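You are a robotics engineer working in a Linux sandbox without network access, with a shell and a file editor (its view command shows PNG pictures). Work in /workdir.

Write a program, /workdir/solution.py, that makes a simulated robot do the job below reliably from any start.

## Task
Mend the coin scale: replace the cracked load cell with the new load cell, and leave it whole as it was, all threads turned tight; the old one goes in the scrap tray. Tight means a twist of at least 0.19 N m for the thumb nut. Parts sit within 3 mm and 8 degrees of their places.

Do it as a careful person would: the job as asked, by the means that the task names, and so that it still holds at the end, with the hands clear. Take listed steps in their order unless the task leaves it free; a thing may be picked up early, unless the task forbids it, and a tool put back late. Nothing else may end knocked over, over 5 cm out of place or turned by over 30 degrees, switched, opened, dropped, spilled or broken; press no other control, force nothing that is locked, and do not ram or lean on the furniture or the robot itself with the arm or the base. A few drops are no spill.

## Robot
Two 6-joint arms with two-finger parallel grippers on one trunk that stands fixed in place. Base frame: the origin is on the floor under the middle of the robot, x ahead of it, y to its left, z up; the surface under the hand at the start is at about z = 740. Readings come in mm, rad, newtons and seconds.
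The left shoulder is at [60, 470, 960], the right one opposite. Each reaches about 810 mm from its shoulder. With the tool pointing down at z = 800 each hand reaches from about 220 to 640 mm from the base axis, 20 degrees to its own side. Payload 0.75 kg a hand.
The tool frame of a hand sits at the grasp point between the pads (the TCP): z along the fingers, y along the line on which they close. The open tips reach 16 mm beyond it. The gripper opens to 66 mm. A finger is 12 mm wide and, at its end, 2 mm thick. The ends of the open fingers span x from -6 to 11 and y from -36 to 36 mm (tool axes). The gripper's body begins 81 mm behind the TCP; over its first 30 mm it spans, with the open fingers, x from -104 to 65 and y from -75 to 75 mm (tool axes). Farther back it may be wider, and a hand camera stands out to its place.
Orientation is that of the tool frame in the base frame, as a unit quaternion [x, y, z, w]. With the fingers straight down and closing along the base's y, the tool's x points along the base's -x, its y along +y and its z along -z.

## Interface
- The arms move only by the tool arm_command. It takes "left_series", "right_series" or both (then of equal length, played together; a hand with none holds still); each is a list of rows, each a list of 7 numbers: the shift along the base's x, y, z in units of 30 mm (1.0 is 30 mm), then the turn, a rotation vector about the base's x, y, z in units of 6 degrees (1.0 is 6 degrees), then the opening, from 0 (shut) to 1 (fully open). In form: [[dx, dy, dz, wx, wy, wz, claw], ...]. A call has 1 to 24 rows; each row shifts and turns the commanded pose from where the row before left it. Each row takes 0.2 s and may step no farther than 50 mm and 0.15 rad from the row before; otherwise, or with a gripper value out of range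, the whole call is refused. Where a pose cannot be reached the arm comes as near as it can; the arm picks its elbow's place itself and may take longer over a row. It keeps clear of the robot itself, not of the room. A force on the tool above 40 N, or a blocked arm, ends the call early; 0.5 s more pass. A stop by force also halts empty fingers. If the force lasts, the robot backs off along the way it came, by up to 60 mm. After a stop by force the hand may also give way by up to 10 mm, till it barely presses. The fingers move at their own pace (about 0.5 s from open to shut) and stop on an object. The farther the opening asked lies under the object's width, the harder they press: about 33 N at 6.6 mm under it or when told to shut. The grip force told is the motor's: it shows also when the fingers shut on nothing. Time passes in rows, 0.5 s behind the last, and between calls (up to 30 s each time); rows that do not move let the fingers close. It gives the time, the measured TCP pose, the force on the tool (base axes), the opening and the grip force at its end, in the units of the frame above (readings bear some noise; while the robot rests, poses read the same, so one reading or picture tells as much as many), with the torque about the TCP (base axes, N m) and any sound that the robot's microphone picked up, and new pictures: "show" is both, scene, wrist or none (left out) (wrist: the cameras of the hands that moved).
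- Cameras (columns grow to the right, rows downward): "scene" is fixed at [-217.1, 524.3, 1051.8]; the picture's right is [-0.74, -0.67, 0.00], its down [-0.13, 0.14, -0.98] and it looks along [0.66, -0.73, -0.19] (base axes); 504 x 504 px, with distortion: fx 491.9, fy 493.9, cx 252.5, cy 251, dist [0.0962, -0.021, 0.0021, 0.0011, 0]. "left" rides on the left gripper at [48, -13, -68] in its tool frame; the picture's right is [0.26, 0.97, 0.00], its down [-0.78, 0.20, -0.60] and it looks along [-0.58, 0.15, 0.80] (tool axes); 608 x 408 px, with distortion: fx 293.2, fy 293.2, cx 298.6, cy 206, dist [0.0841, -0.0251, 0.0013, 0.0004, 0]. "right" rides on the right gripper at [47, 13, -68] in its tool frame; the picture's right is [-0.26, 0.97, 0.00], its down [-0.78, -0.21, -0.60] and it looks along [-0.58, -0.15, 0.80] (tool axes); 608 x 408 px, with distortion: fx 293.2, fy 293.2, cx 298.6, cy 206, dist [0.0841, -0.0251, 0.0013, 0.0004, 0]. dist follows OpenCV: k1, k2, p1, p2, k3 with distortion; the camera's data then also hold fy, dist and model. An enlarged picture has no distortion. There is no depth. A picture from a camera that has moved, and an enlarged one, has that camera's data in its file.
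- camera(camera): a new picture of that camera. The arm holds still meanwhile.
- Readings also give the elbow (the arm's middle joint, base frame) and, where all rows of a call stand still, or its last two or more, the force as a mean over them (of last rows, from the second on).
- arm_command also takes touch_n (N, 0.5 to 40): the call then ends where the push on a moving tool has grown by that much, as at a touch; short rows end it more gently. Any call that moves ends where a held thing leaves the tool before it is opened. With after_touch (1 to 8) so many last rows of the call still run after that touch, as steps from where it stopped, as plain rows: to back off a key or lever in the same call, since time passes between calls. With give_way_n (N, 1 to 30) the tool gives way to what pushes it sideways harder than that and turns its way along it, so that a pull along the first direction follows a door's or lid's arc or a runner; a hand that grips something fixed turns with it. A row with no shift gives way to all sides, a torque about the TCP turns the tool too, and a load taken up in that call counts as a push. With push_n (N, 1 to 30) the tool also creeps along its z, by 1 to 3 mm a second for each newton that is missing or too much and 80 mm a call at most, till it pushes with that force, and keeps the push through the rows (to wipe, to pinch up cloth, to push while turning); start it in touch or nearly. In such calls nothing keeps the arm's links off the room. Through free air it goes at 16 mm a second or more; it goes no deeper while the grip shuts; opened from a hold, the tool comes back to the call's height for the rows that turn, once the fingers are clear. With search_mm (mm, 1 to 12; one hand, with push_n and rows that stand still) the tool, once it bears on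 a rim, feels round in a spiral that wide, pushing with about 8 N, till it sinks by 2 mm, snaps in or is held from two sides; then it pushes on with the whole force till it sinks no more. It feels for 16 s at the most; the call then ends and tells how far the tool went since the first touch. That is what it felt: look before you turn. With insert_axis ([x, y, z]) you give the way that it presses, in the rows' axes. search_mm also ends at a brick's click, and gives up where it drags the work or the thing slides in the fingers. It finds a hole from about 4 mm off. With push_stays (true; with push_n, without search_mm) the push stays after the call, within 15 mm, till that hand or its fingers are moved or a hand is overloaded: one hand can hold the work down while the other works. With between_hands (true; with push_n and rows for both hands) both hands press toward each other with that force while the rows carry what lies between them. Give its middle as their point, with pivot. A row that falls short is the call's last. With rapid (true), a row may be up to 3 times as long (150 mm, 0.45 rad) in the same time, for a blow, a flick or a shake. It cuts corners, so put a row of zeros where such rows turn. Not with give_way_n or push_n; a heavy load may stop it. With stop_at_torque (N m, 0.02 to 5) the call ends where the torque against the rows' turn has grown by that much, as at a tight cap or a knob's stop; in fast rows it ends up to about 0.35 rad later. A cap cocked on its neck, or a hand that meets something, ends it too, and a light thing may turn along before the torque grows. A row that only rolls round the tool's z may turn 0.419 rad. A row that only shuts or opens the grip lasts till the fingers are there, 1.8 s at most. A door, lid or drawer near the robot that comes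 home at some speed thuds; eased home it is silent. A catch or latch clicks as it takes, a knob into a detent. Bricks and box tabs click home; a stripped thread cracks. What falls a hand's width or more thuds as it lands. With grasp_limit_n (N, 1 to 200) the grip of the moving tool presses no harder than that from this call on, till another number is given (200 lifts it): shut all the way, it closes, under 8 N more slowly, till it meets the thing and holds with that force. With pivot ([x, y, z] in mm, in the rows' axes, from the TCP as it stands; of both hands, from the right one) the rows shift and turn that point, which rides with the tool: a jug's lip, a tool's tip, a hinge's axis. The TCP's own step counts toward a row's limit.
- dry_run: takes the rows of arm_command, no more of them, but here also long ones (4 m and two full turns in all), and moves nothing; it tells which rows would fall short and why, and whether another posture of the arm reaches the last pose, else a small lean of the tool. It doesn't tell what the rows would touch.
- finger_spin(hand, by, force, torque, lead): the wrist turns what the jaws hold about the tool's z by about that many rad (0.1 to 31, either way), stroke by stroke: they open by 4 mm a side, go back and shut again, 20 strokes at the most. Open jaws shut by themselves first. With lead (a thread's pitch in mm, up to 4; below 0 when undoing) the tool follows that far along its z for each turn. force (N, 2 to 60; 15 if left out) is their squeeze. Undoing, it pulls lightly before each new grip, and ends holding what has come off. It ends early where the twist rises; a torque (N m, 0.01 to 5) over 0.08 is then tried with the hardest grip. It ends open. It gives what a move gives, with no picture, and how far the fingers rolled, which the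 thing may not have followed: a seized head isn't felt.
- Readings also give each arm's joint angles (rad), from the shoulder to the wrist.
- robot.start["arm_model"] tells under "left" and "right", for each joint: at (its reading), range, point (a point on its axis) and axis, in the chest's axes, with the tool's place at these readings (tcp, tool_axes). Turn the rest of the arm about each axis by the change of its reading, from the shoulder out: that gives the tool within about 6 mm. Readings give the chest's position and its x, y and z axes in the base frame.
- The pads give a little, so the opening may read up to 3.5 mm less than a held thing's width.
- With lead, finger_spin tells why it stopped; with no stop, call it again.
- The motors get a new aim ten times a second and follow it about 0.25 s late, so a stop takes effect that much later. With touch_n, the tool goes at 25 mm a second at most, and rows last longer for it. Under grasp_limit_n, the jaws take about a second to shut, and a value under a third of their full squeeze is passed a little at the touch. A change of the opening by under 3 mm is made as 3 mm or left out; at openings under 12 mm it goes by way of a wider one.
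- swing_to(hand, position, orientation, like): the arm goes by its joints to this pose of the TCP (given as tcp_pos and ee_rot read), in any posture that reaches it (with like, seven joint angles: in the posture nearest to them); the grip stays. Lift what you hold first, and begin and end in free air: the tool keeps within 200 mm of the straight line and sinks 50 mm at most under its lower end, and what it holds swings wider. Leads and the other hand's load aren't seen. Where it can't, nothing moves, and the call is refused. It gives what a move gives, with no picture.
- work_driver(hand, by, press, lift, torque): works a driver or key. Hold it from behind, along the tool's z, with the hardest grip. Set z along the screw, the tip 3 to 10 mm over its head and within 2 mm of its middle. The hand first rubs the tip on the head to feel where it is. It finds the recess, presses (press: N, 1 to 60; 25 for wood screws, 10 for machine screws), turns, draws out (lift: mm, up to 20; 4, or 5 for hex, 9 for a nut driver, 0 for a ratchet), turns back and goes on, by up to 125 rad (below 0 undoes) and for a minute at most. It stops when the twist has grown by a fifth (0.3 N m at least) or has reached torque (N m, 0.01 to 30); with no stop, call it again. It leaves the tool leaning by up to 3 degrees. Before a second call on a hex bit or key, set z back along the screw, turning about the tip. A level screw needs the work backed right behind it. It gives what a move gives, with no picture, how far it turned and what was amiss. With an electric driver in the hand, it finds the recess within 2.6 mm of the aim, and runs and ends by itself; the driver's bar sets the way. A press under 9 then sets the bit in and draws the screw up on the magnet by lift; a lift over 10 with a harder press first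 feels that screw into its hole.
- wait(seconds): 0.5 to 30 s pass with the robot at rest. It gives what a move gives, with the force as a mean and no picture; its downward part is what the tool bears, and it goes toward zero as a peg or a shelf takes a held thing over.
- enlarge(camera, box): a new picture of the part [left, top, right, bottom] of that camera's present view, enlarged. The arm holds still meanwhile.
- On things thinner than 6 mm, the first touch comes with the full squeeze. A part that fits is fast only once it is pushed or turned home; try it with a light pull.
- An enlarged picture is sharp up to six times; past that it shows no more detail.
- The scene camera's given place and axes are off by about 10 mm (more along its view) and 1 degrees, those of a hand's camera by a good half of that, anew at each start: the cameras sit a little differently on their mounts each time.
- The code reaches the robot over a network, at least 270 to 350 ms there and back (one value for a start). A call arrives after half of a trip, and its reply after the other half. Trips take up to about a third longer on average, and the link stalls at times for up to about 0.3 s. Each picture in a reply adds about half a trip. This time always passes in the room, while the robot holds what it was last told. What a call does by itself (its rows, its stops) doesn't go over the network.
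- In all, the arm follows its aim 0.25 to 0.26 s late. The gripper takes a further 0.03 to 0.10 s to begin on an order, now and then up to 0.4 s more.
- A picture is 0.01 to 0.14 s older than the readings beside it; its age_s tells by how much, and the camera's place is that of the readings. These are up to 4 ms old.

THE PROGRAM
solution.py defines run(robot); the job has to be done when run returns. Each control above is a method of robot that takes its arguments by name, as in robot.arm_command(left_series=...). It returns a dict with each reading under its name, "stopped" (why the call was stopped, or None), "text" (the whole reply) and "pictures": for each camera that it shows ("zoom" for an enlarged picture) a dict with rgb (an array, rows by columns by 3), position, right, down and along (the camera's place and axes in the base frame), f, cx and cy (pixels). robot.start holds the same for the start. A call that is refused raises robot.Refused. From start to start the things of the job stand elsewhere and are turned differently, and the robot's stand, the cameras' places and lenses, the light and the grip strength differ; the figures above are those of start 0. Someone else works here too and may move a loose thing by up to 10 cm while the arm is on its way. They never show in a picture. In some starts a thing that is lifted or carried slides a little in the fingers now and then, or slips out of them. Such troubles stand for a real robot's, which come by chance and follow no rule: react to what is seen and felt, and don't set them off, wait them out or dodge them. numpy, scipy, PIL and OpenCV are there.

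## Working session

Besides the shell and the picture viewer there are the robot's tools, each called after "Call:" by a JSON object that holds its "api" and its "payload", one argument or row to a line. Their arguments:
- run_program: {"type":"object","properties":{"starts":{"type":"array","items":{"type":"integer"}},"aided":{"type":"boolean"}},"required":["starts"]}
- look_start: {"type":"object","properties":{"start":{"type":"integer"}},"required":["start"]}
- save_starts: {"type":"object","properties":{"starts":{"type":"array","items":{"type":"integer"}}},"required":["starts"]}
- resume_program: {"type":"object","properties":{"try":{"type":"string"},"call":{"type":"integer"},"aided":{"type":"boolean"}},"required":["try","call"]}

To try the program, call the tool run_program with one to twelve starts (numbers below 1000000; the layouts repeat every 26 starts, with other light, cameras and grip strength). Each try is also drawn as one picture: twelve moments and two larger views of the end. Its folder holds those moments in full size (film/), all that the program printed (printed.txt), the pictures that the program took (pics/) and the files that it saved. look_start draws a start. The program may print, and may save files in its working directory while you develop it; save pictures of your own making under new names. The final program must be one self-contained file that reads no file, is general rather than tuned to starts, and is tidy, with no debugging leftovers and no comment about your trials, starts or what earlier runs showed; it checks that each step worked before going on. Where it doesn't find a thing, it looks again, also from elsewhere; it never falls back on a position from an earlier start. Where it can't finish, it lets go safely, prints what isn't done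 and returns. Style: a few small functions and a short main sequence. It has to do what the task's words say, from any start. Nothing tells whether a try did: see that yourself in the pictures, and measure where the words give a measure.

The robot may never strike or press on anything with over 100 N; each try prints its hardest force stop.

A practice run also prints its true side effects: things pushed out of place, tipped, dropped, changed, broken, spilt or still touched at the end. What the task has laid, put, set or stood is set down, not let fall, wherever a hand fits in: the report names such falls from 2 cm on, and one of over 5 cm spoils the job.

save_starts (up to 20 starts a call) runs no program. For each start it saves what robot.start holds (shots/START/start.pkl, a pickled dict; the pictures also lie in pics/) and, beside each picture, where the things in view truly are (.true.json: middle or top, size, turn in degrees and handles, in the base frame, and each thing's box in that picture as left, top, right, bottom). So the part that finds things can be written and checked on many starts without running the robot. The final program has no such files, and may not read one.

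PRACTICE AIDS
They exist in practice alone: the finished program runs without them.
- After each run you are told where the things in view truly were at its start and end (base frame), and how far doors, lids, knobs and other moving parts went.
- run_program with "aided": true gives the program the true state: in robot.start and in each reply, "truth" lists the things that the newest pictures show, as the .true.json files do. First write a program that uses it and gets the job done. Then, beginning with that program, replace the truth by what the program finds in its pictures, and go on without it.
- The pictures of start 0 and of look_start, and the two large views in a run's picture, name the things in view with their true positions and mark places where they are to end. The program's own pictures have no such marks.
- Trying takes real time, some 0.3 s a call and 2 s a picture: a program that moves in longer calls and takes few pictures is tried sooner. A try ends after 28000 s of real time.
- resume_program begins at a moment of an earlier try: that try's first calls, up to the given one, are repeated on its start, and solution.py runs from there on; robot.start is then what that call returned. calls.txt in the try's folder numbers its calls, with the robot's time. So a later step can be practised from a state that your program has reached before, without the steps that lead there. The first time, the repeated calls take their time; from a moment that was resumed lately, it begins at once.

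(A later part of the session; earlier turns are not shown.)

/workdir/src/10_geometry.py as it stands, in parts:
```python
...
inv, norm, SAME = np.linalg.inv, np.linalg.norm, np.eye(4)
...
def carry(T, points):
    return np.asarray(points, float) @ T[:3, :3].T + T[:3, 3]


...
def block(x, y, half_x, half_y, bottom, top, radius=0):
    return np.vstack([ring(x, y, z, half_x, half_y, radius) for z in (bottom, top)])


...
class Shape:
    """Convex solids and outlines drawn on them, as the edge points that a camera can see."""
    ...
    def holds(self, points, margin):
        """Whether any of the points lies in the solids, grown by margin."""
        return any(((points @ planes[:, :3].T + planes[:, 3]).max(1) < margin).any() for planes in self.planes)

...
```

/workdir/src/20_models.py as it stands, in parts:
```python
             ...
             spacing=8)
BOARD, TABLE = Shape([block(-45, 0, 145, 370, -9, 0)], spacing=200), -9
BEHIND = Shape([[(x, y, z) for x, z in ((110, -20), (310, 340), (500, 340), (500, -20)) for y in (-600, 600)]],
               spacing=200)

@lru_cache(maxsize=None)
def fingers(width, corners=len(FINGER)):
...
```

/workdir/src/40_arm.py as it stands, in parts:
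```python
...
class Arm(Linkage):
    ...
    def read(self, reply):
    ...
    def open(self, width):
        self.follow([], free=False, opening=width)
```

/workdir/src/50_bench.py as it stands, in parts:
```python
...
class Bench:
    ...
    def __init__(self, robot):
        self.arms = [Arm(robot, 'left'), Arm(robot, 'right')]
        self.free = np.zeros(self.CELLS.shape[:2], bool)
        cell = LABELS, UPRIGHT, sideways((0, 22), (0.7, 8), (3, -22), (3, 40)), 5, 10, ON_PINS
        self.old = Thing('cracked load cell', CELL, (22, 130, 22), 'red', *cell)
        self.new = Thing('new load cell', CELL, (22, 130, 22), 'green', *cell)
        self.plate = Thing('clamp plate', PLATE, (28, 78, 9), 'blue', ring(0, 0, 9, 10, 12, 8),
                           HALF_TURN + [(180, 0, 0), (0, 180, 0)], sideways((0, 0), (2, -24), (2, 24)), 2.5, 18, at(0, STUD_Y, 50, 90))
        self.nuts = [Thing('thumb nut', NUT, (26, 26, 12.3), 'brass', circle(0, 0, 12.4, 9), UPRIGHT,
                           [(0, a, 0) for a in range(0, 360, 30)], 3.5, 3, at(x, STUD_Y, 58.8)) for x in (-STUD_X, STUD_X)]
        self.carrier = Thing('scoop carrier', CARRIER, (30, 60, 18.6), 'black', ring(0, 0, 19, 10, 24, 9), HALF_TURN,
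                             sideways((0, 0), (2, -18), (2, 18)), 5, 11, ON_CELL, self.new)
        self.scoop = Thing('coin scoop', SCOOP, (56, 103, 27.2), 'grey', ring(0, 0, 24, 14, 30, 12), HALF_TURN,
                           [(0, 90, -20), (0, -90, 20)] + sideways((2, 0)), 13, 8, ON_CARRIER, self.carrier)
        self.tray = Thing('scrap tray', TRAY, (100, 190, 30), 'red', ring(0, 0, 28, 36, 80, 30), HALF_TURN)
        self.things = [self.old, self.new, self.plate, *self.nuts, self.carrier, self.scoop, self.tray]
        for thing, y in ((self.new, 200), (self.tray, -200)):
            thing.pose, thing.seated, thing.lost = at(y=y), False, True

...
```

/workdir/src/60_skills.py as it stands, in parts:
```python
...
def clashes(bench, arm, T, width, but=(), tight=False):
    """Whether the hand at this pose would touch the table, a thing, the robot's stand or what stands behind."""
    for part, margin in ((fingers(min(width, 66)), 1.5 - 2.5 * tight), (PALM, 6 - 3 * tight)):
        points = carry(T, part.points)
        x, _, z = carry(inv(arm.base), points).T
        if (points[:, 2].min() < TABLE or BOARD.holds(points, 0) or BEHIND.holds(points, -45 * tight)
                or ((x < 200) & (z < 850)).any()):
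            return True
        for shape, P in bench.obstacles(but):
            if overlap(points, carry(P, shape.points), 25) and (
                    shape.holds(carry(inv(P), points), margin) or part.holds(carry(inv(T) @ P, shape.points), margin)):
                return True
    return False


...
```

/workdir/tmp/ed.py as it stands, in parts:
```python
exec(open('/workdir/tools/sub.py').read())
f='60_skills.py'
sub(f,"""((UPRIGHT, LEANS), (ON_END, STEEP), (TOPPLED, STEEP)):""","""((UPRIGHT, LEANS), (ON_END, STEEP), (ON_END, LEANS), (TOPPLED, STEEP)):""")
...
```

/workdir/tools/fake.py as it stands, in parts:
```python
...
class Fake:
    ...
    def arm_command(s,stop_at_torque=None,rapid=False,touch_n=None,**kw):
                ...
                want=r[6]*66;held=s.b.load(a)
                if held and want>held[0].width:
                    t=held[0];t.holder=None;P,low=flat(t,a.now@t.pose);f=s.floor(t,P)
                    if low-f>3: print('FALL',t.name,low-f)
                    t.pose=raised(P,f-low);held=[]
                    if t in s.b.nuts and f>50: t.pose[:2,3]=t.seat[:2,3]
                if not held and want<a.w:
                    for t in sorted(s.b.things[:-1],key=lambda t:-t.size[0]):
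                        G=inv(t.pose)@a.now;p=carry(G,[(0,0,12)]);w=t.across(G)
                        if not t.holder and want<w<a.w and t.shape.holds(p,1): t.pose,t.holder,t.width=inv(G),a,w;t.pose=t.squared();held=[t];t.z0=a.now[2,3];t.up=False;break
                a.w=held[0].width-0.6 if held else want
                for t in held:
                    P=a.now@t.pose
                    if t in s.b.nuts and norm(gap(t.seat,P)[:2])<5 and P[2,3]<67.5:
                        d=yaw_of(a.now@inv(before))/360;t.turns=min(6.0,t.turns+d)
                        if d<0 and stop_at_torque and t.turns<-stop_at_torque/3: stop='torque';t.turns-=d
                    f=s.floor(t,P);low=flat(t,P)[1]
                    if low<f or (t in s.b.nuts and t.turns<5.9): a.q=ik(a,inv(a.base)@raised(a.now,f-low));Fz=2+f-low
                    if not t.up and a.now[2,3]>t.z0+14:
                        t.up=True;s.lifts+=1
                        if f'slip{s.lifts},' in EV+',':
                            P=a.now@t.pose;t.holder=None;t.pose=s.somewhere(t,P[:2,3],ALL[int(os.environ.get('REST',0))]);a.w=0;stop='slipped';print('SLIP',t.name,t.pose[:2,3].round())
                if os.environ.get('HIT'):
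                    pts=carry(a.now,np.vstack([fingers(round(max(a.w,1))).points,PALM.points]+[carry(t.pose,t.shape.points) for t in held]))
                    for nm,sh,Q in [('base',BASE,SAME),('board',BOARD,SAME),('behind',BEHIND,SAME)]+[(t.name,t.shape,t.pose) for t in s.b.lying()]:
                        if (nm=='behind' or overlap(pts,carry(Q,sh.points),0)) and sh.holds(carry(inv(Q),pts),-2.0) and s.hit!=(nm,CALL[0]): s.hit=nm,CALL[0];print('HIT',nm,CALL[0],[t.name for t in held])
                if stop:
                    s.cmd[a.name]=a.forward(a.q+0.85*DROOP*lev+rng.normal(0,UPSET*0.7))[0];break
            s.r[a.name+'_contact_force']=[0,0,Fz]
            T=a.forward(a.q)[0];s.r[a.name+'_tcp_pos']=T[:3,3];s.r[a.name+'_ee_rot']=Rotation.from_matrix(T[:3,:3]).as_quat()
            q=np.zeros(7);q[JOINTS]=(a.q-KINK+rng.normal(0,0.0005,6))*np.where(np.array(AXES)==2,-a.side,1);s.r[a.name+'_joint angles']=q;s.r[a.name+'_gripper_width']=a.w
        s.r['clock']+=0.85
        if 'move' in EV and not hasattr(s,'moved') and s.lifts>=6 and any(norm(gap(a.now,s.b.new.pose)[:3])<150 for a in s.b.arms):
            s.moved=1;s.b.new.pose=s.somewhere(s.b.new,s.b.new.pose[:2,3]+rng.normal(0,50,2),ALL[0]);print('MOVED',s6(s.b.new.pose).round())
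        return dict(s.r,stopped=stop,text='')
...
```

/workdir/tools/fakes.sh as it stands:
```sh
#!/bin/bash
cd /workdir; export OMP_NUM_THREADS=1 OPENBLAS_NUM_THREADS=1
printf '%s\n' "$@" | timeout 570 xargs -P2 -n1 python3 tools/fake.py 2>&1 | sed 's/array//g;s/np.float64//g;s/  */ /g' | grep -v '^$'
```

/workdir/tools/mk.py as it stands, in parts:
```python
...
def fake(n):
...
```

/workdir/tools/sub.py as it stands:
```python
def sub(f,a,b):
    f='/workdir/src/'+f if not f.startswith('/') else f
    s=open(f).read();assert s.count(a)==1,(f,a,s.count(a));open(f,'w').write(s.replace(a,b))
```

```bash
cd /workdir; sed -i 's/p=carry(G,\[(0,0,12)\])/p=carry(G,[(0,0,12),(0,0,15)])/' tools/fake.py; python3 - <<'E'
exec(open('/workdir/tools/sub.py').read())
sub('/workdir/tools/fake.py',"+[carry(t.pose,t.shape.points) for t in held]))","+[carry(t.pose,t.shape.points[norm(t.shape.points[:,:2],axis=1)>5]) for t in held]))")
E
time HIT=1 tools/fakes.sh $(seq 0 25) > tmp/o1; grep -v "^HIT" tmp/o1; grep "^HIT" tmp/o1 | sed 's/ [0-9]* / /' | sort | uniq -c; for n in 0 1 2 3 6 13; do echo $n $(grep SPINNER tmp/fake/log_$n.txt | head -2 | cut -d' ' -f4-); done
```

```text
0 OK 931s calls 439 cpu 12 [(-0.08), (-0.09)]
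1 OK 757s calls 384 cpu 12 [(-0.08), (-0.08)]
3 OK 758s calls 378 cpu 11 [(-0.09), (-0.08)]
2 OK 1175s calls 566 cpu 29 [(-0.09), (-0.08)]
5 OK 941s calls 440 cpu 15 [(-0.08), (-0.08)]
Trouble: the scoop carrier does not sit right.
4 OK 1251s calls 611 cpu 34 [(-0.08), (-0.08)]
7 OK 946s calls 451 cpu 14 [(-0.08), (-0.08)]
6 OK 1208s calls 589 cpu 36 [(-0.08), (-0.08)]
8 OK 1217s calls 587 cpu 26 [(-0.08), (-0.08)]
9 OK 950s calls 452 cpu 13 [(-0.08), (-0.08)]
11 OK 948s calls 451 cpu 12 [(-0.08), (-0.08)]
12 OK 744s calls 369 cpu 9 [(-0.08), (-0.08)]
10 OK 1200s calls 580 cpu 29 [(-0.08), (-0.08)]
13 OK 756s calls 385 cpu 10 [(-0.08), (-0.08)]
14 OK 943s calls 443 cpu 11 [(-0.08), (-0.08)]
15 OK 938s calls 440 cpu 12 [(-0.08), (-0.08)]
16 OK 939s calls 443 cpu 12 [(-0.08), (-0.08)]
18 OK 930s calls 440 cpu 14 [(-0.08), (-0.08)]
FALL thumb nut 3.2599147047394013
17 OK 1216s calls 586 cpu 35 [(-0.08), (-0.09)]
Trouble: there is no room for the thumb nut.
Trouble: there is no room for the thumb nut.
Trouble: there is no room for the thumb nut.
Trouble: there is no room for the thumb nut.
Trouble: there is no room for the thumb nut.
Trouble: there is no room for the thumb nut.
Trouble: there is no room for the thumb nut.
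Trouble: there is no room for the thumb nut.
Stopped: a step keeps failing. Not done: undo the other nut, take off the plate, scrap the cracked cell, fit the new cell, fit the plate, screw on one nut, screw on the other nut, tighten the nuts, fit the carrier, fit the scoop
20 [('cell', ([ 0., 27., 28.]), 0), ('cell', ([-37., 210., 0.]), 34), ('plate', ([ 0., 72., 50.]), 90), ('nut', ([ 44., 145., 0.]), 8), ('nut', ([28., 72., 65.]), -147), ('carrier', ([-107., -97., 0.]), 0), ('scoop', ([ -3., -176., 0.]), 0), ('tray', ([-115., -250., 0.]), 0)] 509s calls 216 cpu 13 [(5.97), (6.0)]
Trouble: the thumb nut is not in the fingers.
19 OK 1219s calls 585 cpu 37 [(-0.08), (-0.08)]
21 OK 764s calls 383 cpu 13 [(-0.08), (-0.08)]
22 OK 766s calls 392 cpu 14 [(-0.08), (-0.08)]
23 OK 926s calls 434 cpu 16 [(-0.08), (-0.08)]
24 OK 951s calls 451 cpu 16 [(-0.08), (-0.08)]
25 OK 936s calls 441 cpu 15 [(-0.08), (-0.08)]
      2 HIT base ['clamp plate']
      1 HIT cracked load cell ['scoop carrier']
      4 HIT new load cell ['scoop carrier']
      2 HIT thumb nut []
0 left lean 0 span 320 middle 310 left lean 20 span 150 middle 315
1 left lean 0 span 320 middle 325 left lean 0 span 320 middle 325
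2 right lean 20 span 150 middle 405 right lean 26 span 100 middle 400
3 left lean 0 span 320 middle 315 left lean 0 span 320 middle 320
6 left lean 14 span 140 middle 310 left lean 26 span 100 middle 310
13 left lean 0 span 320 middle 320 left lean 0 span 320 middle 325
real	4m6.899s
user	7m55.722s
sys	0m2.279s
```

```bash
cd /workdir; grep -n "SPINNER\|ROUTE\|DONE" tmp/fake/log_20.txt | cut -c1-220; grep -B12 -m1 TROUBLE tmp/fake/log_20.txt | cut -c1-200; grep -B22 -m1 TROUBLE tmp/fake/log_4.txt | cut -c1-200;  grep -B6 -m1 TROUBLE tmp/fake/log_19.txt | cut -c1-200
```

```text
20:[24 60s] ROUTE coin scoop right tilts 0 0 up [0. 0. 1.] [0. 0. 1.] grip at [ -0.  -20.   29.9] x [-0. -1. -0.] from [  0.  -25.   61.9   0.    0.    0. ] to [  -4. -176.    0.    0.    0.    0.] whole
33:[37 82s] DONE 1 put_aside coin scoop
34:[37 82s] ROUTE scoop carrier right tilts 0 0 up [0. 0. 1.] [0. 0. 1.] grip at [-0.   0.  21.9] x [-0.  1. -0.] from [  0. -25.  50.   0.   0.   0.] to [-108.  -96.    0.    0.    0.    0.] whole
47:[51 106s] DONE 2 put_aside scoop carrier
48:[51 106s] SPINNER left lean 14 span 140 middle 310
170:[120 287s] DONE 3 unscrew thumb nut
171:[120 287s] SPINNER left lean 26 span 100 middle 310
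[207 486s]   spot thumb nut True
[207 486s] HEIGHT 6.00 True yaw 360.22274069814694
[208 489s] move left 9 to [28.91 77.18 87.36] err [ 0.62  0.41 -1.15  0.07  0.01 -0.16] bend 0.54 F [0. 0. 2.] M [0.   0.02 0.04] w 38.0 {'opening': np.float64(38.0)} 
[208 489s] SWING -100 step 12 down 0.0 -> yaw 259.8 off [ 0.6   0.41 -0.79  0.07  0.01 -0.  ]
[209 489s]   spot thumb nut True
[209 489s] HEIGHT 6.00 True yaw 259.8397570542124
[210 493s] move left 9 to [23.19 74.14 84.71] err [-1.86 -0.67  2.32 -0.26 -0.09  0.01] bend 0.86 F [0. 0. 1.] M [0.   0.02 0.04] w 25.4 {'opening': 0} 
[210 493s] SWING 76 step 9 down 1.5 -> yaw 336.0 off [-1.86 -0.67  0.03 -0.26 -0.09  0.  ]
[211 493s]   spot thumb nut True
[211 493s] HEIGHT 10.65 True yaw 336.00991097002213
[212 495s] move left 4 to [ 21.33  73.47 102.03] err [-0.49  0.33  0.47 -0.06 -0.04 -0.06] bend 0.85 F [0. 0. 1.] M [0.   0.02 0.04] w 25.4  
[213 496s]   spot thumb nut True
[213 496s] TROUBLE there is no room for the thumb nut ['<module>', 'run', 'run', 'attempt', 'attempt', 'unscrew', 'park']
[540 1139s]   spot scoop carrier True
[541 1141s] move right 3 to [  -4.77 -152.63   21.9 ] err [ 0.17 -0.68  0.1   0.02 -0.09 -0.03] bend 1.29 F [0. 0. 1.] M [-0.03  0.03  0.01] w 44.0  
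[542 1142s] open right 0 -> 29.4 0.0 F [0. 0. 1.] M [-0.03  0.03  0.01] at [  -4.18 -153.07   22.08]
[543 1144s] move right 6 to [  -4.18 -153.07   45.08] err [ 1.35  0.08 -0.32 -0.05 -0.12  0.08] bend 1.28 F [0. 0. 1.] M [-0.03  0.03  0.01] w 29.4  
[544 1145s]   spot scoop carrier True
[545 1148s] move right 10 to [  0.31 -25.54  97.07] err [ 0.41  1.62  0.35  0.02 -0.2   0.21] bend 0.78 F [0. 0. 1.] M [-0.03  0.03  0.01] w 29.4  
[546 1149s]   spot scoop carrier True
[546 1149s]   spot new load cell True
[547 1150s] move right 4 to [  0.39 -25.5   87.11] err [-0.96  1.98  1.06  0.2   0.05  0.17] bend 0.79 F [0. 0. 1.] M [-0.03  0.03  0.01] w 29.4  
[548 1151s]   spot scoop carrier True
[549 1152s] move right 1 to [  0.33 -25.42  88.17] err [ 0.54  0.11  0.06  0.02 -0.14  0.31] bend 0.79 F [0. 0. 1.] M [-0.03  0.03  0.01] w 29.4  
[550 1153s]   spot scoop carrier True
[551 1154s]   spot scoop carrier True
[551 1154s] OVER scoop carrier depth 11 [ 0.64  0.04 16.04 -0.31 -0.36  0.31]
[552 1156s] move right 4 to [  0.96 -25.24  78.18] err [ 1.04 -0.28  0.65 -0.03 -0.32  0.08] bend 0.79 F [0. 0. 1.] M [-0.03  0.03  0.01] w 29.4  
[553 1156s]   spot scoop carrier True
[553 1156s] OVER scoop carrier depth 11 [ 1.78 -0.23  6.7  -0.57 -0.4   0.38]
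[554 1158s] move right 4 to [  2.   -25.52  69.12] err [ 0.8   0.6   3.    0.11 -0.23  0.  ] bend 0.80 F [0.   0.   5.53] M [-0.03  0.03  0.01] w 29.4  
[555 1159s]   spot scoop carrier True
[555 1159s] OVER scoop carrier depth 11 [ 2.62  0.41  0.   -0.41 -0.61  0.4 ]
[556 1161s] move right 3 to [  2.5  -24.92  99.92] err [ 0.42 -0.4  -0.01  0.   -0.2   0.  ] bend 0.77 F [0. 0. 1.] M [-0.03  0.03  0.01] w 42.0 {'opening': np.float64(42.0)} 
[557 1162s]   spot scoop carrier True
[557 1162s] TROUBLE the scoop carrier does not sit right ['run', 'attempt', 'attempt', 'refit', 'bring', 'seat_on', 'lose']
[199 476s] move right 9 to [22.82 72.91 88.17] err [ 0.17  0.52  0.8   0.11 -0.08 -0.05] bend 0.51 F [0. 0. 1.] M [ 0.    0.05 -0.03] w 38.0 {'opening': np.float64(38.0)} 
[199 476s] SWING -100 step 12 down 0.0 -> yaw 349.9 off [ 0.17  0.52  1.97  0.11 -0.08 -0.  ]
[200 477s]   spot thumb nut True
[200 477s] HEIGHT 6.00 True yaw 349.94542793386347
[201 480s] move right 9 to [25.86 67.19 87.47] err [ 1.65  1.66  1.52  0.24 -0.02 -0.17] bend 0.80 F [0. 0. 1.] M [ 0.    0.05 -0.03] w 0.0 {'opening': 0} 
[201 480s] SWING 76 step 9 down 1.5 -> yaw 425.8 off [ 1.67  1.65  1.99  0.24 -0.02 -0.  ]
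[201 480s] TROUBLE the thumb nut is not in the fingers ['run', 'attempt', 'attempt', 'unscrew', 'undo', 'check_grip', 'lose']
```

```bash
cd /workdir; python3 - <<'E'
exec(open('tools/sub.py').read())
sub('20_models.py','''BOARD, TABLE = Shape([block(-45, 0, 145, 370, -9, 0)], spacing=200), -9
''','')
sub('20_models.py','''@lru_cache''','''def over_ground(points):
    """How high the points are above the board or, beside it, the table."""
    return points[:, 2] + 9 * (np.abs(points[:, :2] - (-45, 0)) > (145, 370)).any(1)


@lru_cache''')
sub('60_skills.py','''        if (points[:, 2].min() < TABLE or BOARD.holds(points, 0) or BEHIND.holds(points, -45 * tight)
                or ((x < 200) & (z < 850)).any()):
''','''        if over_ground(points).min() < 5 * min(margin, 0) or BEHIND.holds(points, -45 * tight) or any((x < 200) & (z < 850)):
''')
sub('50_bench.py',"range(0, 360, 30)], 3.5, 3,","range(0, 360, 30)], 2.8, 3,")
sub('/workdir/tools/fake.py',"('board',BOARD,SAME),","")
sub('/workdir/tools/fake.py',"                if stop:\n","                    if over_ground(pts).min()<-3: print('HIT ground',CALL[0])\n                if stop:\n")
E
for d in runs/019* runs/020*; do grep -H "discover\|TROUBLE" $d/log.txt | grep -v "^[^ ]*\[[0-9]\{1,2\} [0-9]\{1,2\}s\]  *discover \(new\|scrap\)" | sed 's/runs.//;s/.log.txt//;s/truth.*//;s/\[.\(run\|<mod\|_run\|attempt\).*//' | cut -c1-170 | uniq -f2 | head -14; done
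```

```text
020_start40:[370 743s] TROUBLE the thumb nut is not in the fingers 
020_start40:[375 750s]   discover thumb nut False [28.   72.   59.86  0.    0.    0.  ] up [0. 0. 1.] 
020_start40:[448 954s] TROUBLE the thumb nut is nowhere to be seen 
020_start40:[453 970s]   discover thumb nut True [ 28.24  72.92  60.3    2.84   0.   -21.29] up [0.   0.05 1.  ] 
020_start40:[457 977s]   discover thumb nut True [ 28.69  72.51  59.23   2.35  -0.   -26.42] up [-0.    0.04  1.  ] 
020_start40:[695 1361s] TROUBLE the scoop carrier did not go onto its seat 
020_start40:[1398 2212s] TROUBLE a step keeps failing 
020_start41:[157 348s] TROUBLE the thumb nut is not in the fingers 
020_start41:[164 362s]   discover thumb nut False [28.  72.  64.2  0.   0.   0. ] up [0. 0. 1.] 
020_start41:[239 560s] TROUBLE the left hand was stopped on its way 
020_start41:[251 596s]   discover thumb nut False [28.  72.  64.2  0.   0.   0. ] up [0. 0. 1.] 
020_start41:[347 851s] TROUBLE the thumb nut is nowhere to be seen 
020_start41:[357 884s]   discover thumb nut False [28.  72.  64.2  0.   0.   0. ] up [0. 0. 1.] 
020_start41:[435 1107s]   discover thumb nut True [ 13.34 181.     1.21   3.98   0.   134.22] up [-0.    0.07  1.  ] 
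020_start41:[445 1142s]   discover thumb nut True [ 13.16 182.66   1.77   1.53   0.    16.63] up [-0.    0.03  1.  ] 
020_start41:[458 1167s] TROUBLE the thumb nut is not in the fingers ['unscrew', 'put_aside', 'bring', 'take', 'lift', 'check_grip', 'lose']
020_start41:[468 1199s]   discover thumb nut True [  5.58 168.95   0.43   3.64  -0.    97.71] up [0.   0.06 1.  ] 
020_start41:[478 1235s]   discover thumb nut True [  6.18 169.45   0.58   1.16   0.    60.66] up [-0.    0.02  1.  ] 
020_start41:[486 1254s] TROUBLE the thumb nut is not where it was ['put_aside', 'bring', 'take', 'reach_for', '<lambda>', 'spot_lying', 'lose']
020_start41:[496 1287s]   discover thumb nut True [  3.   184.41  -0.43   2.44   0.    41.22] up [0.   0.04 1.  ] 
020_start41:[506 1322s]   discover thumb nut True [  2.94 184.71   0.47   1.39   0.    27.13] up [-0.    0.02  1.  ] 
020_start42:[404 720s] TROUBLE the thumb nut did not go onto its seat 
020_start42:[603 1114s] TROUBLE the scoop carrier is not where it was ['refit', 'bring', 'take', 'reach_for', '<lambda>', 'spot_lying', 'lose']
020_start42:[610 1132s]   discover scoop carrier True [ -32.25 -332.35    0.54    1.59    0.1    -1.12] up [-0.    0.03  1.  ] 
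020_start42:[617 1155s]   discover scoop carrier True [ -32.8  -332.89    0.07   -1.86    1.13   -1.2 ] up [-0.02 -0.03  1.  ] 
020_start42:[617 1155s] TROUBLE neither hand can move the scoop carrier 
020_start42:[619 1219s] TROUBLE a step keeps failing 
020_start43:[62 125s] TROUBLE the scoop carrier is not in the fingers ['bring', 'set_down', 'hover', 'travel', 'go', 'check_grip', 'lose']
020_start43:[69 141s]   discover scoop carrier True [-52.45   2.36   0.19   0.34  -5.83   1.19] up [0.1  0.01 0.99] 
020_start43:[76 165s]   discover scoop carrier True [-58.7  -30.4   41.71   6.04  91.66   3.94] up [-1.    0.07 -0.03] 
020_start43:[85 210s] TROUBLE the scoop carrier is not in the fingers 
020_start43:[93 230s]   discover scoop carrier True [-48.85   5.09  -0.59  10.04 -19.32  -0.47] up [0.33 0.17 0.93] 
020_start43:[100 254s]   discover scoop carrier True [-58.81 -33.28  38.74   3.44  92.05   2.32] up [-1.    0.04 -0.04] 
020_start43:[108 298s] TROUBLE the scoop carrier is not in the fingers 
020_start43:[116 318s]   discover scoop carrier True [-59.25   7.6   47.17  -8.55  88.14  -5.43] up [-1.   -0.1   0.03] 
020_start43:[122 340s]   discover scoop carrier True [-57.69 -20.94  45.88  -1.84  91.93   0.16] up [-1.   -0.02 -0.03] 
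020_start43:[132 386s] TROUBLE the scoop carrier is not in the fingers 
020_start43:[139 405s]   discover scoop carrier True [-46.42   1.99   0.97  -0.62 -25.71   0.14] up [ 0.43 -0.01  0.9 ] 
020_start43:[146 428s]   discover scoop carrier True [-58.56 -33.54  39.3    3.57  92.73   2.6 ] up [-1.    0.04 -0.05] 
020_start43:[153 472s] TROUBLE the scoop carrier is not in the fingers 
020_start43:[161 492s]   discover scoop carrier True [-59.16   7.93  48.17  -7.31  88.52  -5.06] up [-1.   -0.08  0.02] 
020_start44:[168 390s] TROUBLE the thumb nut is not in the fingers 
020_start44:[173 398s]   discover thumb nut False [28.   72.   63.99  0.    0.    0.  ] up [0. 0. 1.] 
020_start44:[242 612s] TROUBLE the thumb nut is nowhere to be seen 
020_start44:[247 632s]   discover thumb nut False [28.   72.   63.99  0.    0.    0.  ] up [0. 0. 1.] 
020_start44:[316 850s] TROUBLE the thumb nut is nowhere to be seen 
020_start44:[321 868s]   discover thumb nut False [28.   72.   63.99  0.    0.    0.  ] up [0. 0. 1.] 
020_start44:[390 1082s] TROUBLE the thumb nut is nowhere to be seen 
020_start44:[395 1101s]   discover thumb nut False [28.   72.   63.99  0.    0.    0.  ] up [0. 0. 1.] 
020_start44:[431 1214s]   discover thumb nut True [-260.56 -276.45    5.71   96.63    0.     89.43] up [ 0.    0.99 -0.12] 
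020_start44:[434 1227s]   discover thumb nut False [-260.56 -276.45    5.71   96.63    0.     89.43] up [ 0.    0.99 -0.12] 
020_start44:[468 1328s] TROUBLE the thumb nut is nowhere to be seen 
020_start44:[475 1349s]   discover thumb nut False [-260.56 -276.45    5.71   96.63    0.     89.43] up [ 0.    0.99 -0.12] 
020_start44:[514 1473s]   discover thumb nut True [-260.36 -277.17    4.09   96.76   -0.     89.98] up [ 0.    0.99 -0.12] 
020_start44:[514 1473s] TROUBLE neither hand can move the thumb nut 
020_start45:[194 384s] TROUBLE the thumb nut is not in the fingers 
020_start45:[195 386s]   discover thumb nut False [28.   72.   62.79  0.    0.    0.  ] up [0. 0. 1.] 
020_start45:[259 570s] TROUBLE the thumb nut is nowhere to be seen 
020_start45:[259 570s]   discover thumb nut False [28.   72.   62.79  0.    0.    0.  ] up [0. 0. 1.] 
020_start45:[323 756s] TROUBLE the thumb nut is nowhere to be seen 
020_start45:[323 756s]   discover thumb nut False [28.   72.   62.79  0.    0.    0.  ] up [0. 0. 1.] 
020_start45:[387 943s] TROUBLE the thumb nut is nowhere to be seen 
020_start45:[387 943s]   discover thumb nut False [28.   72.   62.79  0.    0.    0.  ] up [0. 0. 1.] 
020_start45:[451 1132s] TROUBLE the thumb nut is nowhere to be seen 
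020_start45:[451 1132s]   discover thumb nut False [28.   72.   62.79  0.    0.    0.  ] up [0. 0. 1.] 
020_start45:[515 1318s] TROUBLE the thumb nut is nowhere to be seen 
020_start45:[515 1318s]   discover thumb nut False [28.   72.   62.79  0.    0.    0.  ] up [0. 0. 1.] 
020_start45:[579 1502s] TROUBLE the thumb nut is nowhere to be seen 
020_start45:[579 1502s]   discover thumb nut False [28.   72.   62.79  0.    0.    0.  ] up [0. 0. 1.] 
020_start46:[198 456s] TROUBLE the thumb nut is not in the fingers 
020_start46:[199 458s]   discover thumb nut False [28.   72.   62.09  0.    0.    0.  ] up [0. 0. 1.] 
020_start46:[274 688s] TROUBLE the thumb nut is nowhere to be seen 
020_start46:[274 688s]   discover thumb nut False [28.   72.   62.09  0.    0.    0.  ] up [0. 0. 1.] 
020_start46:[356 929s] TROUBLE the thumb nut is nowhere to be seen 
020_start46:[357 933s]   discover thumb nut False [28.   72.   62.09  0.    0.    0.  ] up [0. 0. 1.] 
020_start46:[364 954s] TROUBLE the right hand was stopped on its way 
020_start46:[365 956s]   discover thumb nut False [28.   72.   62.09  0.    0.    0.  ] up [0. 0. 1.] 
020_start46:[440 1182s] TROUBLE the thumb nut is nowhere to be seen 
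020_start46:[440 1182s]   discover thumb nut False [28.   72.   62.09  0.    0.    0.  ] up [0. 0. 1.] 
020_start46:[485 1319s]   discover thumb nut True [  46.79  156.02    1.25    1.16   -0.   -137.67] up [-0.    0.02  1.  ] 
020_start46:[493 1347s]   discover thumb nut True [  48.03  156.3    -0.38    1.57   -0.   -123.45] up [-0.    0.03  1.  ] 
020_start46:[505 1368s] TROUBLE the thumb nut is not in the fingers ['unscrew', 'put_aside', 'bring', 'take', 'lift', 'check_grip', 'lose']
020_start46:[512 1380s]   discover thumb nut False [  47.77  156.78    0.63   -0.05    0.11 -123.2 ] up [-0. -0.  1.] 
020_start47:[159 347s] TROUBLE the thumb nut is not in the fingers ['park', 'set_down', 'hover', 'travel', 'go', 'check_grip', 'lose']
020_start47:[166 362s]   discover thumb nut True [145.52 184.09   2.91 179.69  -0.   -99.88] up [-0.    0.01 -1.  ] 
020_start47:[166 362s] TROUBLE neither hand can move the thumb nut 
020_start47:[166 362s] TROUBLE a step keeps failing 
020_start48:[438 853s] TROUBLE the thumb nuts do not sit tight on the plate 
020_start48:[505 947s] TROUBLE the scoop carrier does not sit right 
020_start48:[512 963s]   discover scoop carrier False [  0.04 -25.48  50.21  -3.71  -0.04   2.39] up [ 0.   -0.06  1.  ] 
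020_start48:[532 1036s]   discover scoop carrier True [-51.75 -69.37   2.83   1.4  -12.32   1.21] up [0.21 0.02 0.98] 
020_start48:[540 1069s]   discover scoop carrier True [-54.55 -77.13  18.86  41.5  157.09  31.11] up [-0.29  0.08 -0.95] 
020_start48:[540 1069s] TROUBLE neither hand can move the scoop carrier 
020_start48:[542 1134s] TROUBLE a step keeps failing 
020_start49:[594 1109s] TROUBLE the scoop carrier did not go onto its seat 
020_start50:[175 365s] TROUBLE the thumb nut is not in the fingers 
020_start50:[180 373s]   discover thumb nut False [28.   72.   62.44  0.    0.    0.  ] up [0. 0. 1.] 
020_start50:[248 565s] TROUBLE the thumb nut is nowhere to be seen 
020_start50:[253 582s]   discover thumb nut False [28.   72.   62.44  0.    0.    0.  ] up [0. 0. 1.] 
020_start50:[321 777s] TROUBLE the thumb nut is nowhere to be seen 
020_start50:[326 794s]   discover thumb nut False [28.   72.   62.44  0.    0.    0.  ] up [0. 0. 1.] 
020_start50:[394 988s] TROUBLE the thumb nut is nowhere to be seen 
020_start50:[399 1005s]   discover thumb nut False [28.   72.   62.44  0.    0.    0.  ] up [0. 0. 1.] 
020_start50:[467 1200s] TROUBLE the thumb nut is nowhere to be seen 
020_start50:[472 1216s]   discover thumb nut False [28.   72.   62.44  0.    0.    0.  ] up [0. 0. 1.] 
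020_start50:[540 1410s] TROUBLE the thumb nut is nowhere to be seen 
020_start50:[545 1427s]   discover thumb nut False [28.   72.   62.44  0.    0.    0.  ] up [0. 0. 1.] 
020_start50:[613 1620s] TROUBLE the thumb nut is nowhere to be seen 
020_start50:[618 1637s]   discover thumb nut False [28.   72.   62.44  0.    0.    0.  ] up [0. 0. 1.] 
020_start51:[248 550s] TROUBLE the new load cell does not sit right 
020_start51:[249 553s]   discover new load cell False [ 0.07 25.25 26.61 -0.58  0.13 -0.39] up [-0.   -0.01  1.  ] 
020_start51:[255 568s]   discover new load cell True [-0.17 26.25 27.5  -0.51 -0.57 -0.95] up [ 0.01 -0.01  1.  ] 
020_start51:[366 757s] TROUBLE the thumb nut is not in the fingers 
020_start51:[373 769s]   discover thumb nut False [28.   72.   62.27  0.    0.    0.  ] up [0. 0. 1.] 
020_start51:[459 998s] TROUBLE the thumb nut is nowhere to be seen 
020_start51:[467 1022s]   discover thumb nut False [28.   72.   62.27  0.    0.    0.  ] up [0. 0. 1.] 
020_start51:[552 1259s] TROUBLE the thumb nut is nowhere to be seen 
020_start51:[560 1283s]   discover thumb nut False [28.   72.   62.27  0.    0.    0.  ] up [0. 0. 1.] 
020_start51:[647 1528s] TROUBLE the thumb nut is nowhere to be seen 
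020_start51:[655 1552s]   discover thumb nut False [28.   72.   62.27  0.    0.    0.  ] up [0. 0. 1.] 
020_start51:[743 1801s] TROUBLE the thumb nut is nowhere to be seen 
020_start51:[748 1819s] TROUBLE the left hand was stopped on its way 
020_start51:[761 1840s]   discover thumb nut False [28.   72.   62.27  0.    0.    0.  ] up [0. 0. 1.] 
```

```bash
cd /workdir && ls && wc -l src/*.py && cat src/10_geometry.py src/20_models.py
```

```text
dev
exp
old
pics
runs
shots
solution.py
src
start0
tmp
tools
  160 src/10_geometry.py
   48 src/20_models.py
  196 src/30_photo.py
  238 src/40_arm.py
  286 src/50_bench.py
  357 src/60_skills.py
  136 src/70_nuts.py
  107 src/80_main.py
 1528 total
import copy
from functools import lru_cache
from itertools import product

import cv2
import numpy as np
from scipy.spatial import ConvexHull
from scipy.spatial.transform import Rotation

inv, norm, SAME = np.linalg.inv, np.linalg.norm, np.eye(4)


# ---------------------------------------------------------------- poses (4 x 4; mm, degrees)

def pose(shift=(0, 0, 0), turn=(0, 0, 0)):
    T = np.eye(4)
    T[:3, :3], T[:3, 3] = cv2.Rodrigues(np.radians(np.array(turn, float)))[0], shift
    return T


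def at(x=0, y=0, z=0, yaw=0):
    return pose((x, y, z), (0, 0, yaw))


def turn_of(T):
    return Rotation.from_matrix(T[:3, :3]).as_rotvec(degrees=True)


def six(T):
    return np.r_[T[:3, 3], turn_of(T)]


def gap(A, B):
    """The shift and turn, in the outer axes, that take pose A to pose B."""
    return np.r_[B[:3, 3] - A[:3, 3], turn_of(B @ inv(A))]


def nudged(T, step):
    """The pose T after a shift, and a turn about its own origin, both in the outer axes."""
    return pose(T[:3, 3] + step[:3], step[3:]) @ pose(-T[:3, 3]) @ T


def carry(T, points):
    return np.asarray(points, float) @ T[:3, :3].T + T[:3, 3]


def raised(T, height):
    return at(z=height) @ T


def yaw_of(T):
    return np.degrees(np.arctan2(T[1, 0] - T[0, 1], T[0, 0] + T[1, 1]))


def levelled(T):
    return at(*T[:3, 3], yaw_of(T))


def tilt_of(T):
    return np.degrees(np.arccos(np.clip(T[2, 2], -1, 1)))


# ---------------------------------------------------------------- shapes

def overlap(points, others, margin):
    """Whether the boxes round two sets of points come that near."""
    return (points.min(0) < others.max(0) + margin).all() and (others.min(0) < points.max(0) + margin).all()


def ring(x, y, z, half_x, half_y, radius=0, steps=6):
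    """The outline of a level rectangle with round corners."""
    points = []
    for k, (sx, sy) in enumerate([(1, 1), (-1, 1), (-1, -1), (1, -1)]):
        for a in (k + np.linspace(0, 1, steps + 1 if radius else 1)) * np.pi / 2:
            points.append((x + sx * (half_x - radius) + radius * np.cos(a),
                           y + sy * (half_y - radius) + radius * np.sin(a), z))
    return np.array(points)


def circle(x, y, z, radius):
    return ring(x, y, z, radius, radius, radius, 8 if radius > 6 else 4)


def block(x, y, half_x, half_y, bottom, top, radius=0):
    return np.vstack([ring(x, y, z, half_x, half_y, radius) for z in (bottom, top)])


def slab(x, y, half_x, half_y, bottom, top, radius):
    """A block with all its edges rounded."""
    rings = []
    for a in np.radians([0, 30, 60, 90]):
        out, rise = radius * np.cos(a) + 0.05, radius * (1 - np.sin(a))
        rings += [ring(x, y, z, half_x - radius + out, half_y - radius + out, out, 3)
                  for z in (bottom + rise, top - rise)]
    return np.vstack(rings)


def post(x, y, radius, bottom, top):
    return np.vstack([circle(x, y, z, radius) for z in (bottom, top)])


def pin(x, y, radius, bottom, top):
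    """A post with a round tip."""
    return np.vstack([post(x, y, radius, bottom, top - radius), circle(x, y, top - 0.4 * radius, 0.8 * radius),
                      circle(x, y, top, 0.3 * radius)])


class Shape:
    """Convex solids and outlines drawn on them, as the edge points that a camera can see."""

    def __init__(self, solids, outlines=(), spacing=2.0, above=-np.inf):
        self.corners, self.planes, edges = [np.array(s, float) for s in solids], [], []
        for points in self.corners:
            hull = ConvexHull(points)
            self.planes.append(np.unique(hull.equations.round(5), axis=0))
            for i, j in ((i, j) for i, near in enumerate(hull.neighbors) for j in near if i < j):
                n, m = hull.equations[[i, j], :3]
                if n @ m < 0.9995:
                    a, b = points[np.intersect1d(hull.simplices[i], hull.simplices[j])]
                    edges.append((a, b, n, m, n @ m < 0.8))
        for line, n in outlines:
            edges += [(a, b, n, n, True) for a, b in zip(line, np.roll(line, 1, 0)) if norm(a - b) > 1e-6]
        rows = []
        for a, b, n, m, sharp in edges:
            count = int(np.ceil(norm(b - a) / spacing))
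            rows += [np.r_[a + (b - a) * (k + 0.5) / count, (b - a) / count, n, m, sharp] for k in range(count)]
        rows = np.array([row for row in rows if row[2] > above])
        self.points, self.steps, self.sharp = rows[:, :3], rows[:, 3:6], rows[:, 12] > 0
        self.normals = rows[:, 6:12].reshape(-1, 2, 3)

    def hides(self, eye, points, margin=-0.25):
        """Which points lie behind the solids, grown by margin, as seen from eye."""
        hidden = np.zeros(len(points), bool)
        for planes in self.planes:
            start = planes[:, :3] @ eye + planes[:, 3] - margin
            slope = (points - eye) @ planes[:, :3].T
            cut = -start / np.where(np.abs(slope) < 1e-9, 1e-9, slope)
            enter = np.where(slope < 0, cut, 0).max(1).clip(0)
            hidden |= enter < np.where(slope >= 0, cut, 1).min(1).clip(None, 1)
        return hidden

    def holds(self, points, margin):
        """Whether any of the points lies in the solids, grown by margin."""
        return any(((points @ planes[:, :3].T + planes[:, 3]).max(1) < margin).any() for planes in self.planes)

    def seen_from(self, eye):
        facing = np.einsum('ijk,ik->ij', self.normals, eye - self.points) > 0
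        index = np.flatnonzero(np.where(self.sharp, facing.any(1), facing[:, 0] != facing[:, 1]))
        return index[~self.hides(eye, self.points[index])]


def joined(placed):
    """One shape out of several (shape, pose)."""
    whole = copy.copy(placed[0][0])
    whole.planes = [planes @ inv(T) for shape, T in placed for planes in shape.planes]
    whole.points = np.vstack([carry(T, shape.points) for shape, T in placed])
    whole.steps = np.vstack([shape.steps @ T[:3, :3].T for shape, T in placed])
    whole.normals = np.vstack([shape.normals @ T[:3, :3].T for shape, T in placed])
    whole.sharp = np.concatenate([shape.sharp for shape, _ in placed])
    return whole
# ---------------------------------------------------------------- the things, in their own axes
# The scale's axes start on the board under the middle of its base; y runs toward the clamp.

UP, DOWN = np.array([0, 0, 1.0]), pose(turn=(0, 180, 0))
STUD_X, STUD_Y, STUD_TOP = 28, 72, 68
ON_PINS, ON_CELL, ON_CARRIER, IN_TRAY = at(0, 27, 28), at(0, -52, 22), at(z=11.9), at(z=4)
THREAD, PITCH = 6, 1

BASE = Shape([slab(0, 0, 68, 108.1, 3.3, 15.9, 3.8), slab(0, 71.9, 37.9, 21.9, 14, 28, 1.2),
              slab(-53.2, -33, 12.9, 64.9, 13, 24.6, 1.9), post(0, -25, 5.9, 15.9, 26.4)]
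             + [block(s * 72.2, 0, 3.8, 64.5, 0, 4.4) for s in (-1, 1)]
             + [block(0, s * 112.4, 40.7, 3.6, 0, 4.4) for s in (-1, 1)]
             + [post(s * STUD_X, STUD_Y, 2.9, 28, STUD_TOP) for s in (-1, 1)]
             + [pin(0, STUD_Y + s * 12, 3, 28, 38) for s in (-1, 1)],
             [(ring(-53.2, -0.9, 24.9, 7.6, 24.9, 1.5), UP), (ring(0, STUD_Y, 28, 5.9, 5.9), UP)], above=5)
CELL = Shape([block(0, 0, 10.9, 64.85, 0, 22), block(0, -52, 5, 5, 22, 32.5)],
             [(circle(0, y, 22, 3.6), UP) for y in (33, 57)]
             + [(ring(0, 0, 22, 8, 15), UP), (ring(0, -30, 22, 9, 13), UP)])
LABELS = np.array([(x, y, 22) for x, y in product((-6, 0, 6), range(-41, -17, 3))]
                  + [(x, y, z) for x, y, z in product((-10.9, 10.9), range(-48, -26, 3), (5, 11, 17))])
PLATE = Shape([block(0, 0, 13.85, 38.85, 0.25, 8.7)],
              [(circle(0, y, z, 4), n) for y in (-STUD_X, STUD_X) for z, n in ((8.7, UP), (0.25, -UP))])
NUT = Shape([post(0, 0, 12.9, 4.6, 12.3), post(0, 0, 6.8, 0, 4.6)],
            [(circle(0, 0, 12.3, 3.4), UP), (circle(0, 0, 0, 3.4), -UP)])
CARRIER = Shape([block(0, 0, 15, 29.95, 0, 18.6)], [(ring(0, 0, 0, 5.8, 5.8), -UP)])
SCOOP = Shape([np.vstack([block(0, 0, 28, 51.4, 12.9, 27.2, 10.3), ring(0, 0, 8.9, 26.1, 49.5, 8.4)]),
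               block(0, 0, 16.5, 32.4, 0, 8.9)])
TRAY = Shape([block(0, 0, 50, 95, 0, 4)] + [block(s * 48.5, 0, 1.5, 90, 4, 30) for s in (-1, 1)]
             + [block(0, s * 93.5, 45, 1.5, 4, 30) for s in (-1, 1)], spacing=4)

FINGER = np.array([(-1.9, 0.25, 16.9), (8, 0.25, 16.9), (-1.9, 1.8, 16.9), (8, 1.8, 16.9),
                   (-20.6, 5.25, -36.3), (18.7, 5.25, -36.3), (-20.6, 24.6, -36.3), (18.7, 24.6, -36.3),
                   (-26, 7, -56), (26, 7, -51), (-26, 32, -56), (26, 32, -51)])
PALM = Shape([block(0, 0, 32, 75, -111, -78), block(-65, 0, 40, 35, -140, -81), block(50, 0, 16, 30, -90, -56)],
             spacing=8)
BEHIND = Shape([[(x, y, z) for x, z in ((110, -20), (310, 340), (500, 340), (500, -20)) for y in (-600, 600)]],
               spacing=200)


def over_ground(points):
    """How high the points are above the board or, beside it, the table."""
    return points[:, 2] + 9 * (np.abs(points[:, :2] - (-45, 0)) > (145, 370)).any(1)


@lru_cache(maxsize=None)
def fingers(width, corners=len(FINGER)):
    """Both fingers in the tool's axes; the first eight corners are the wedges that the camera sees."""
    return Shape([(FINGER[:corners] + [0, width / 2, 0]) * [1, side, 1] for side in (1, -1)], above=-31)
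```

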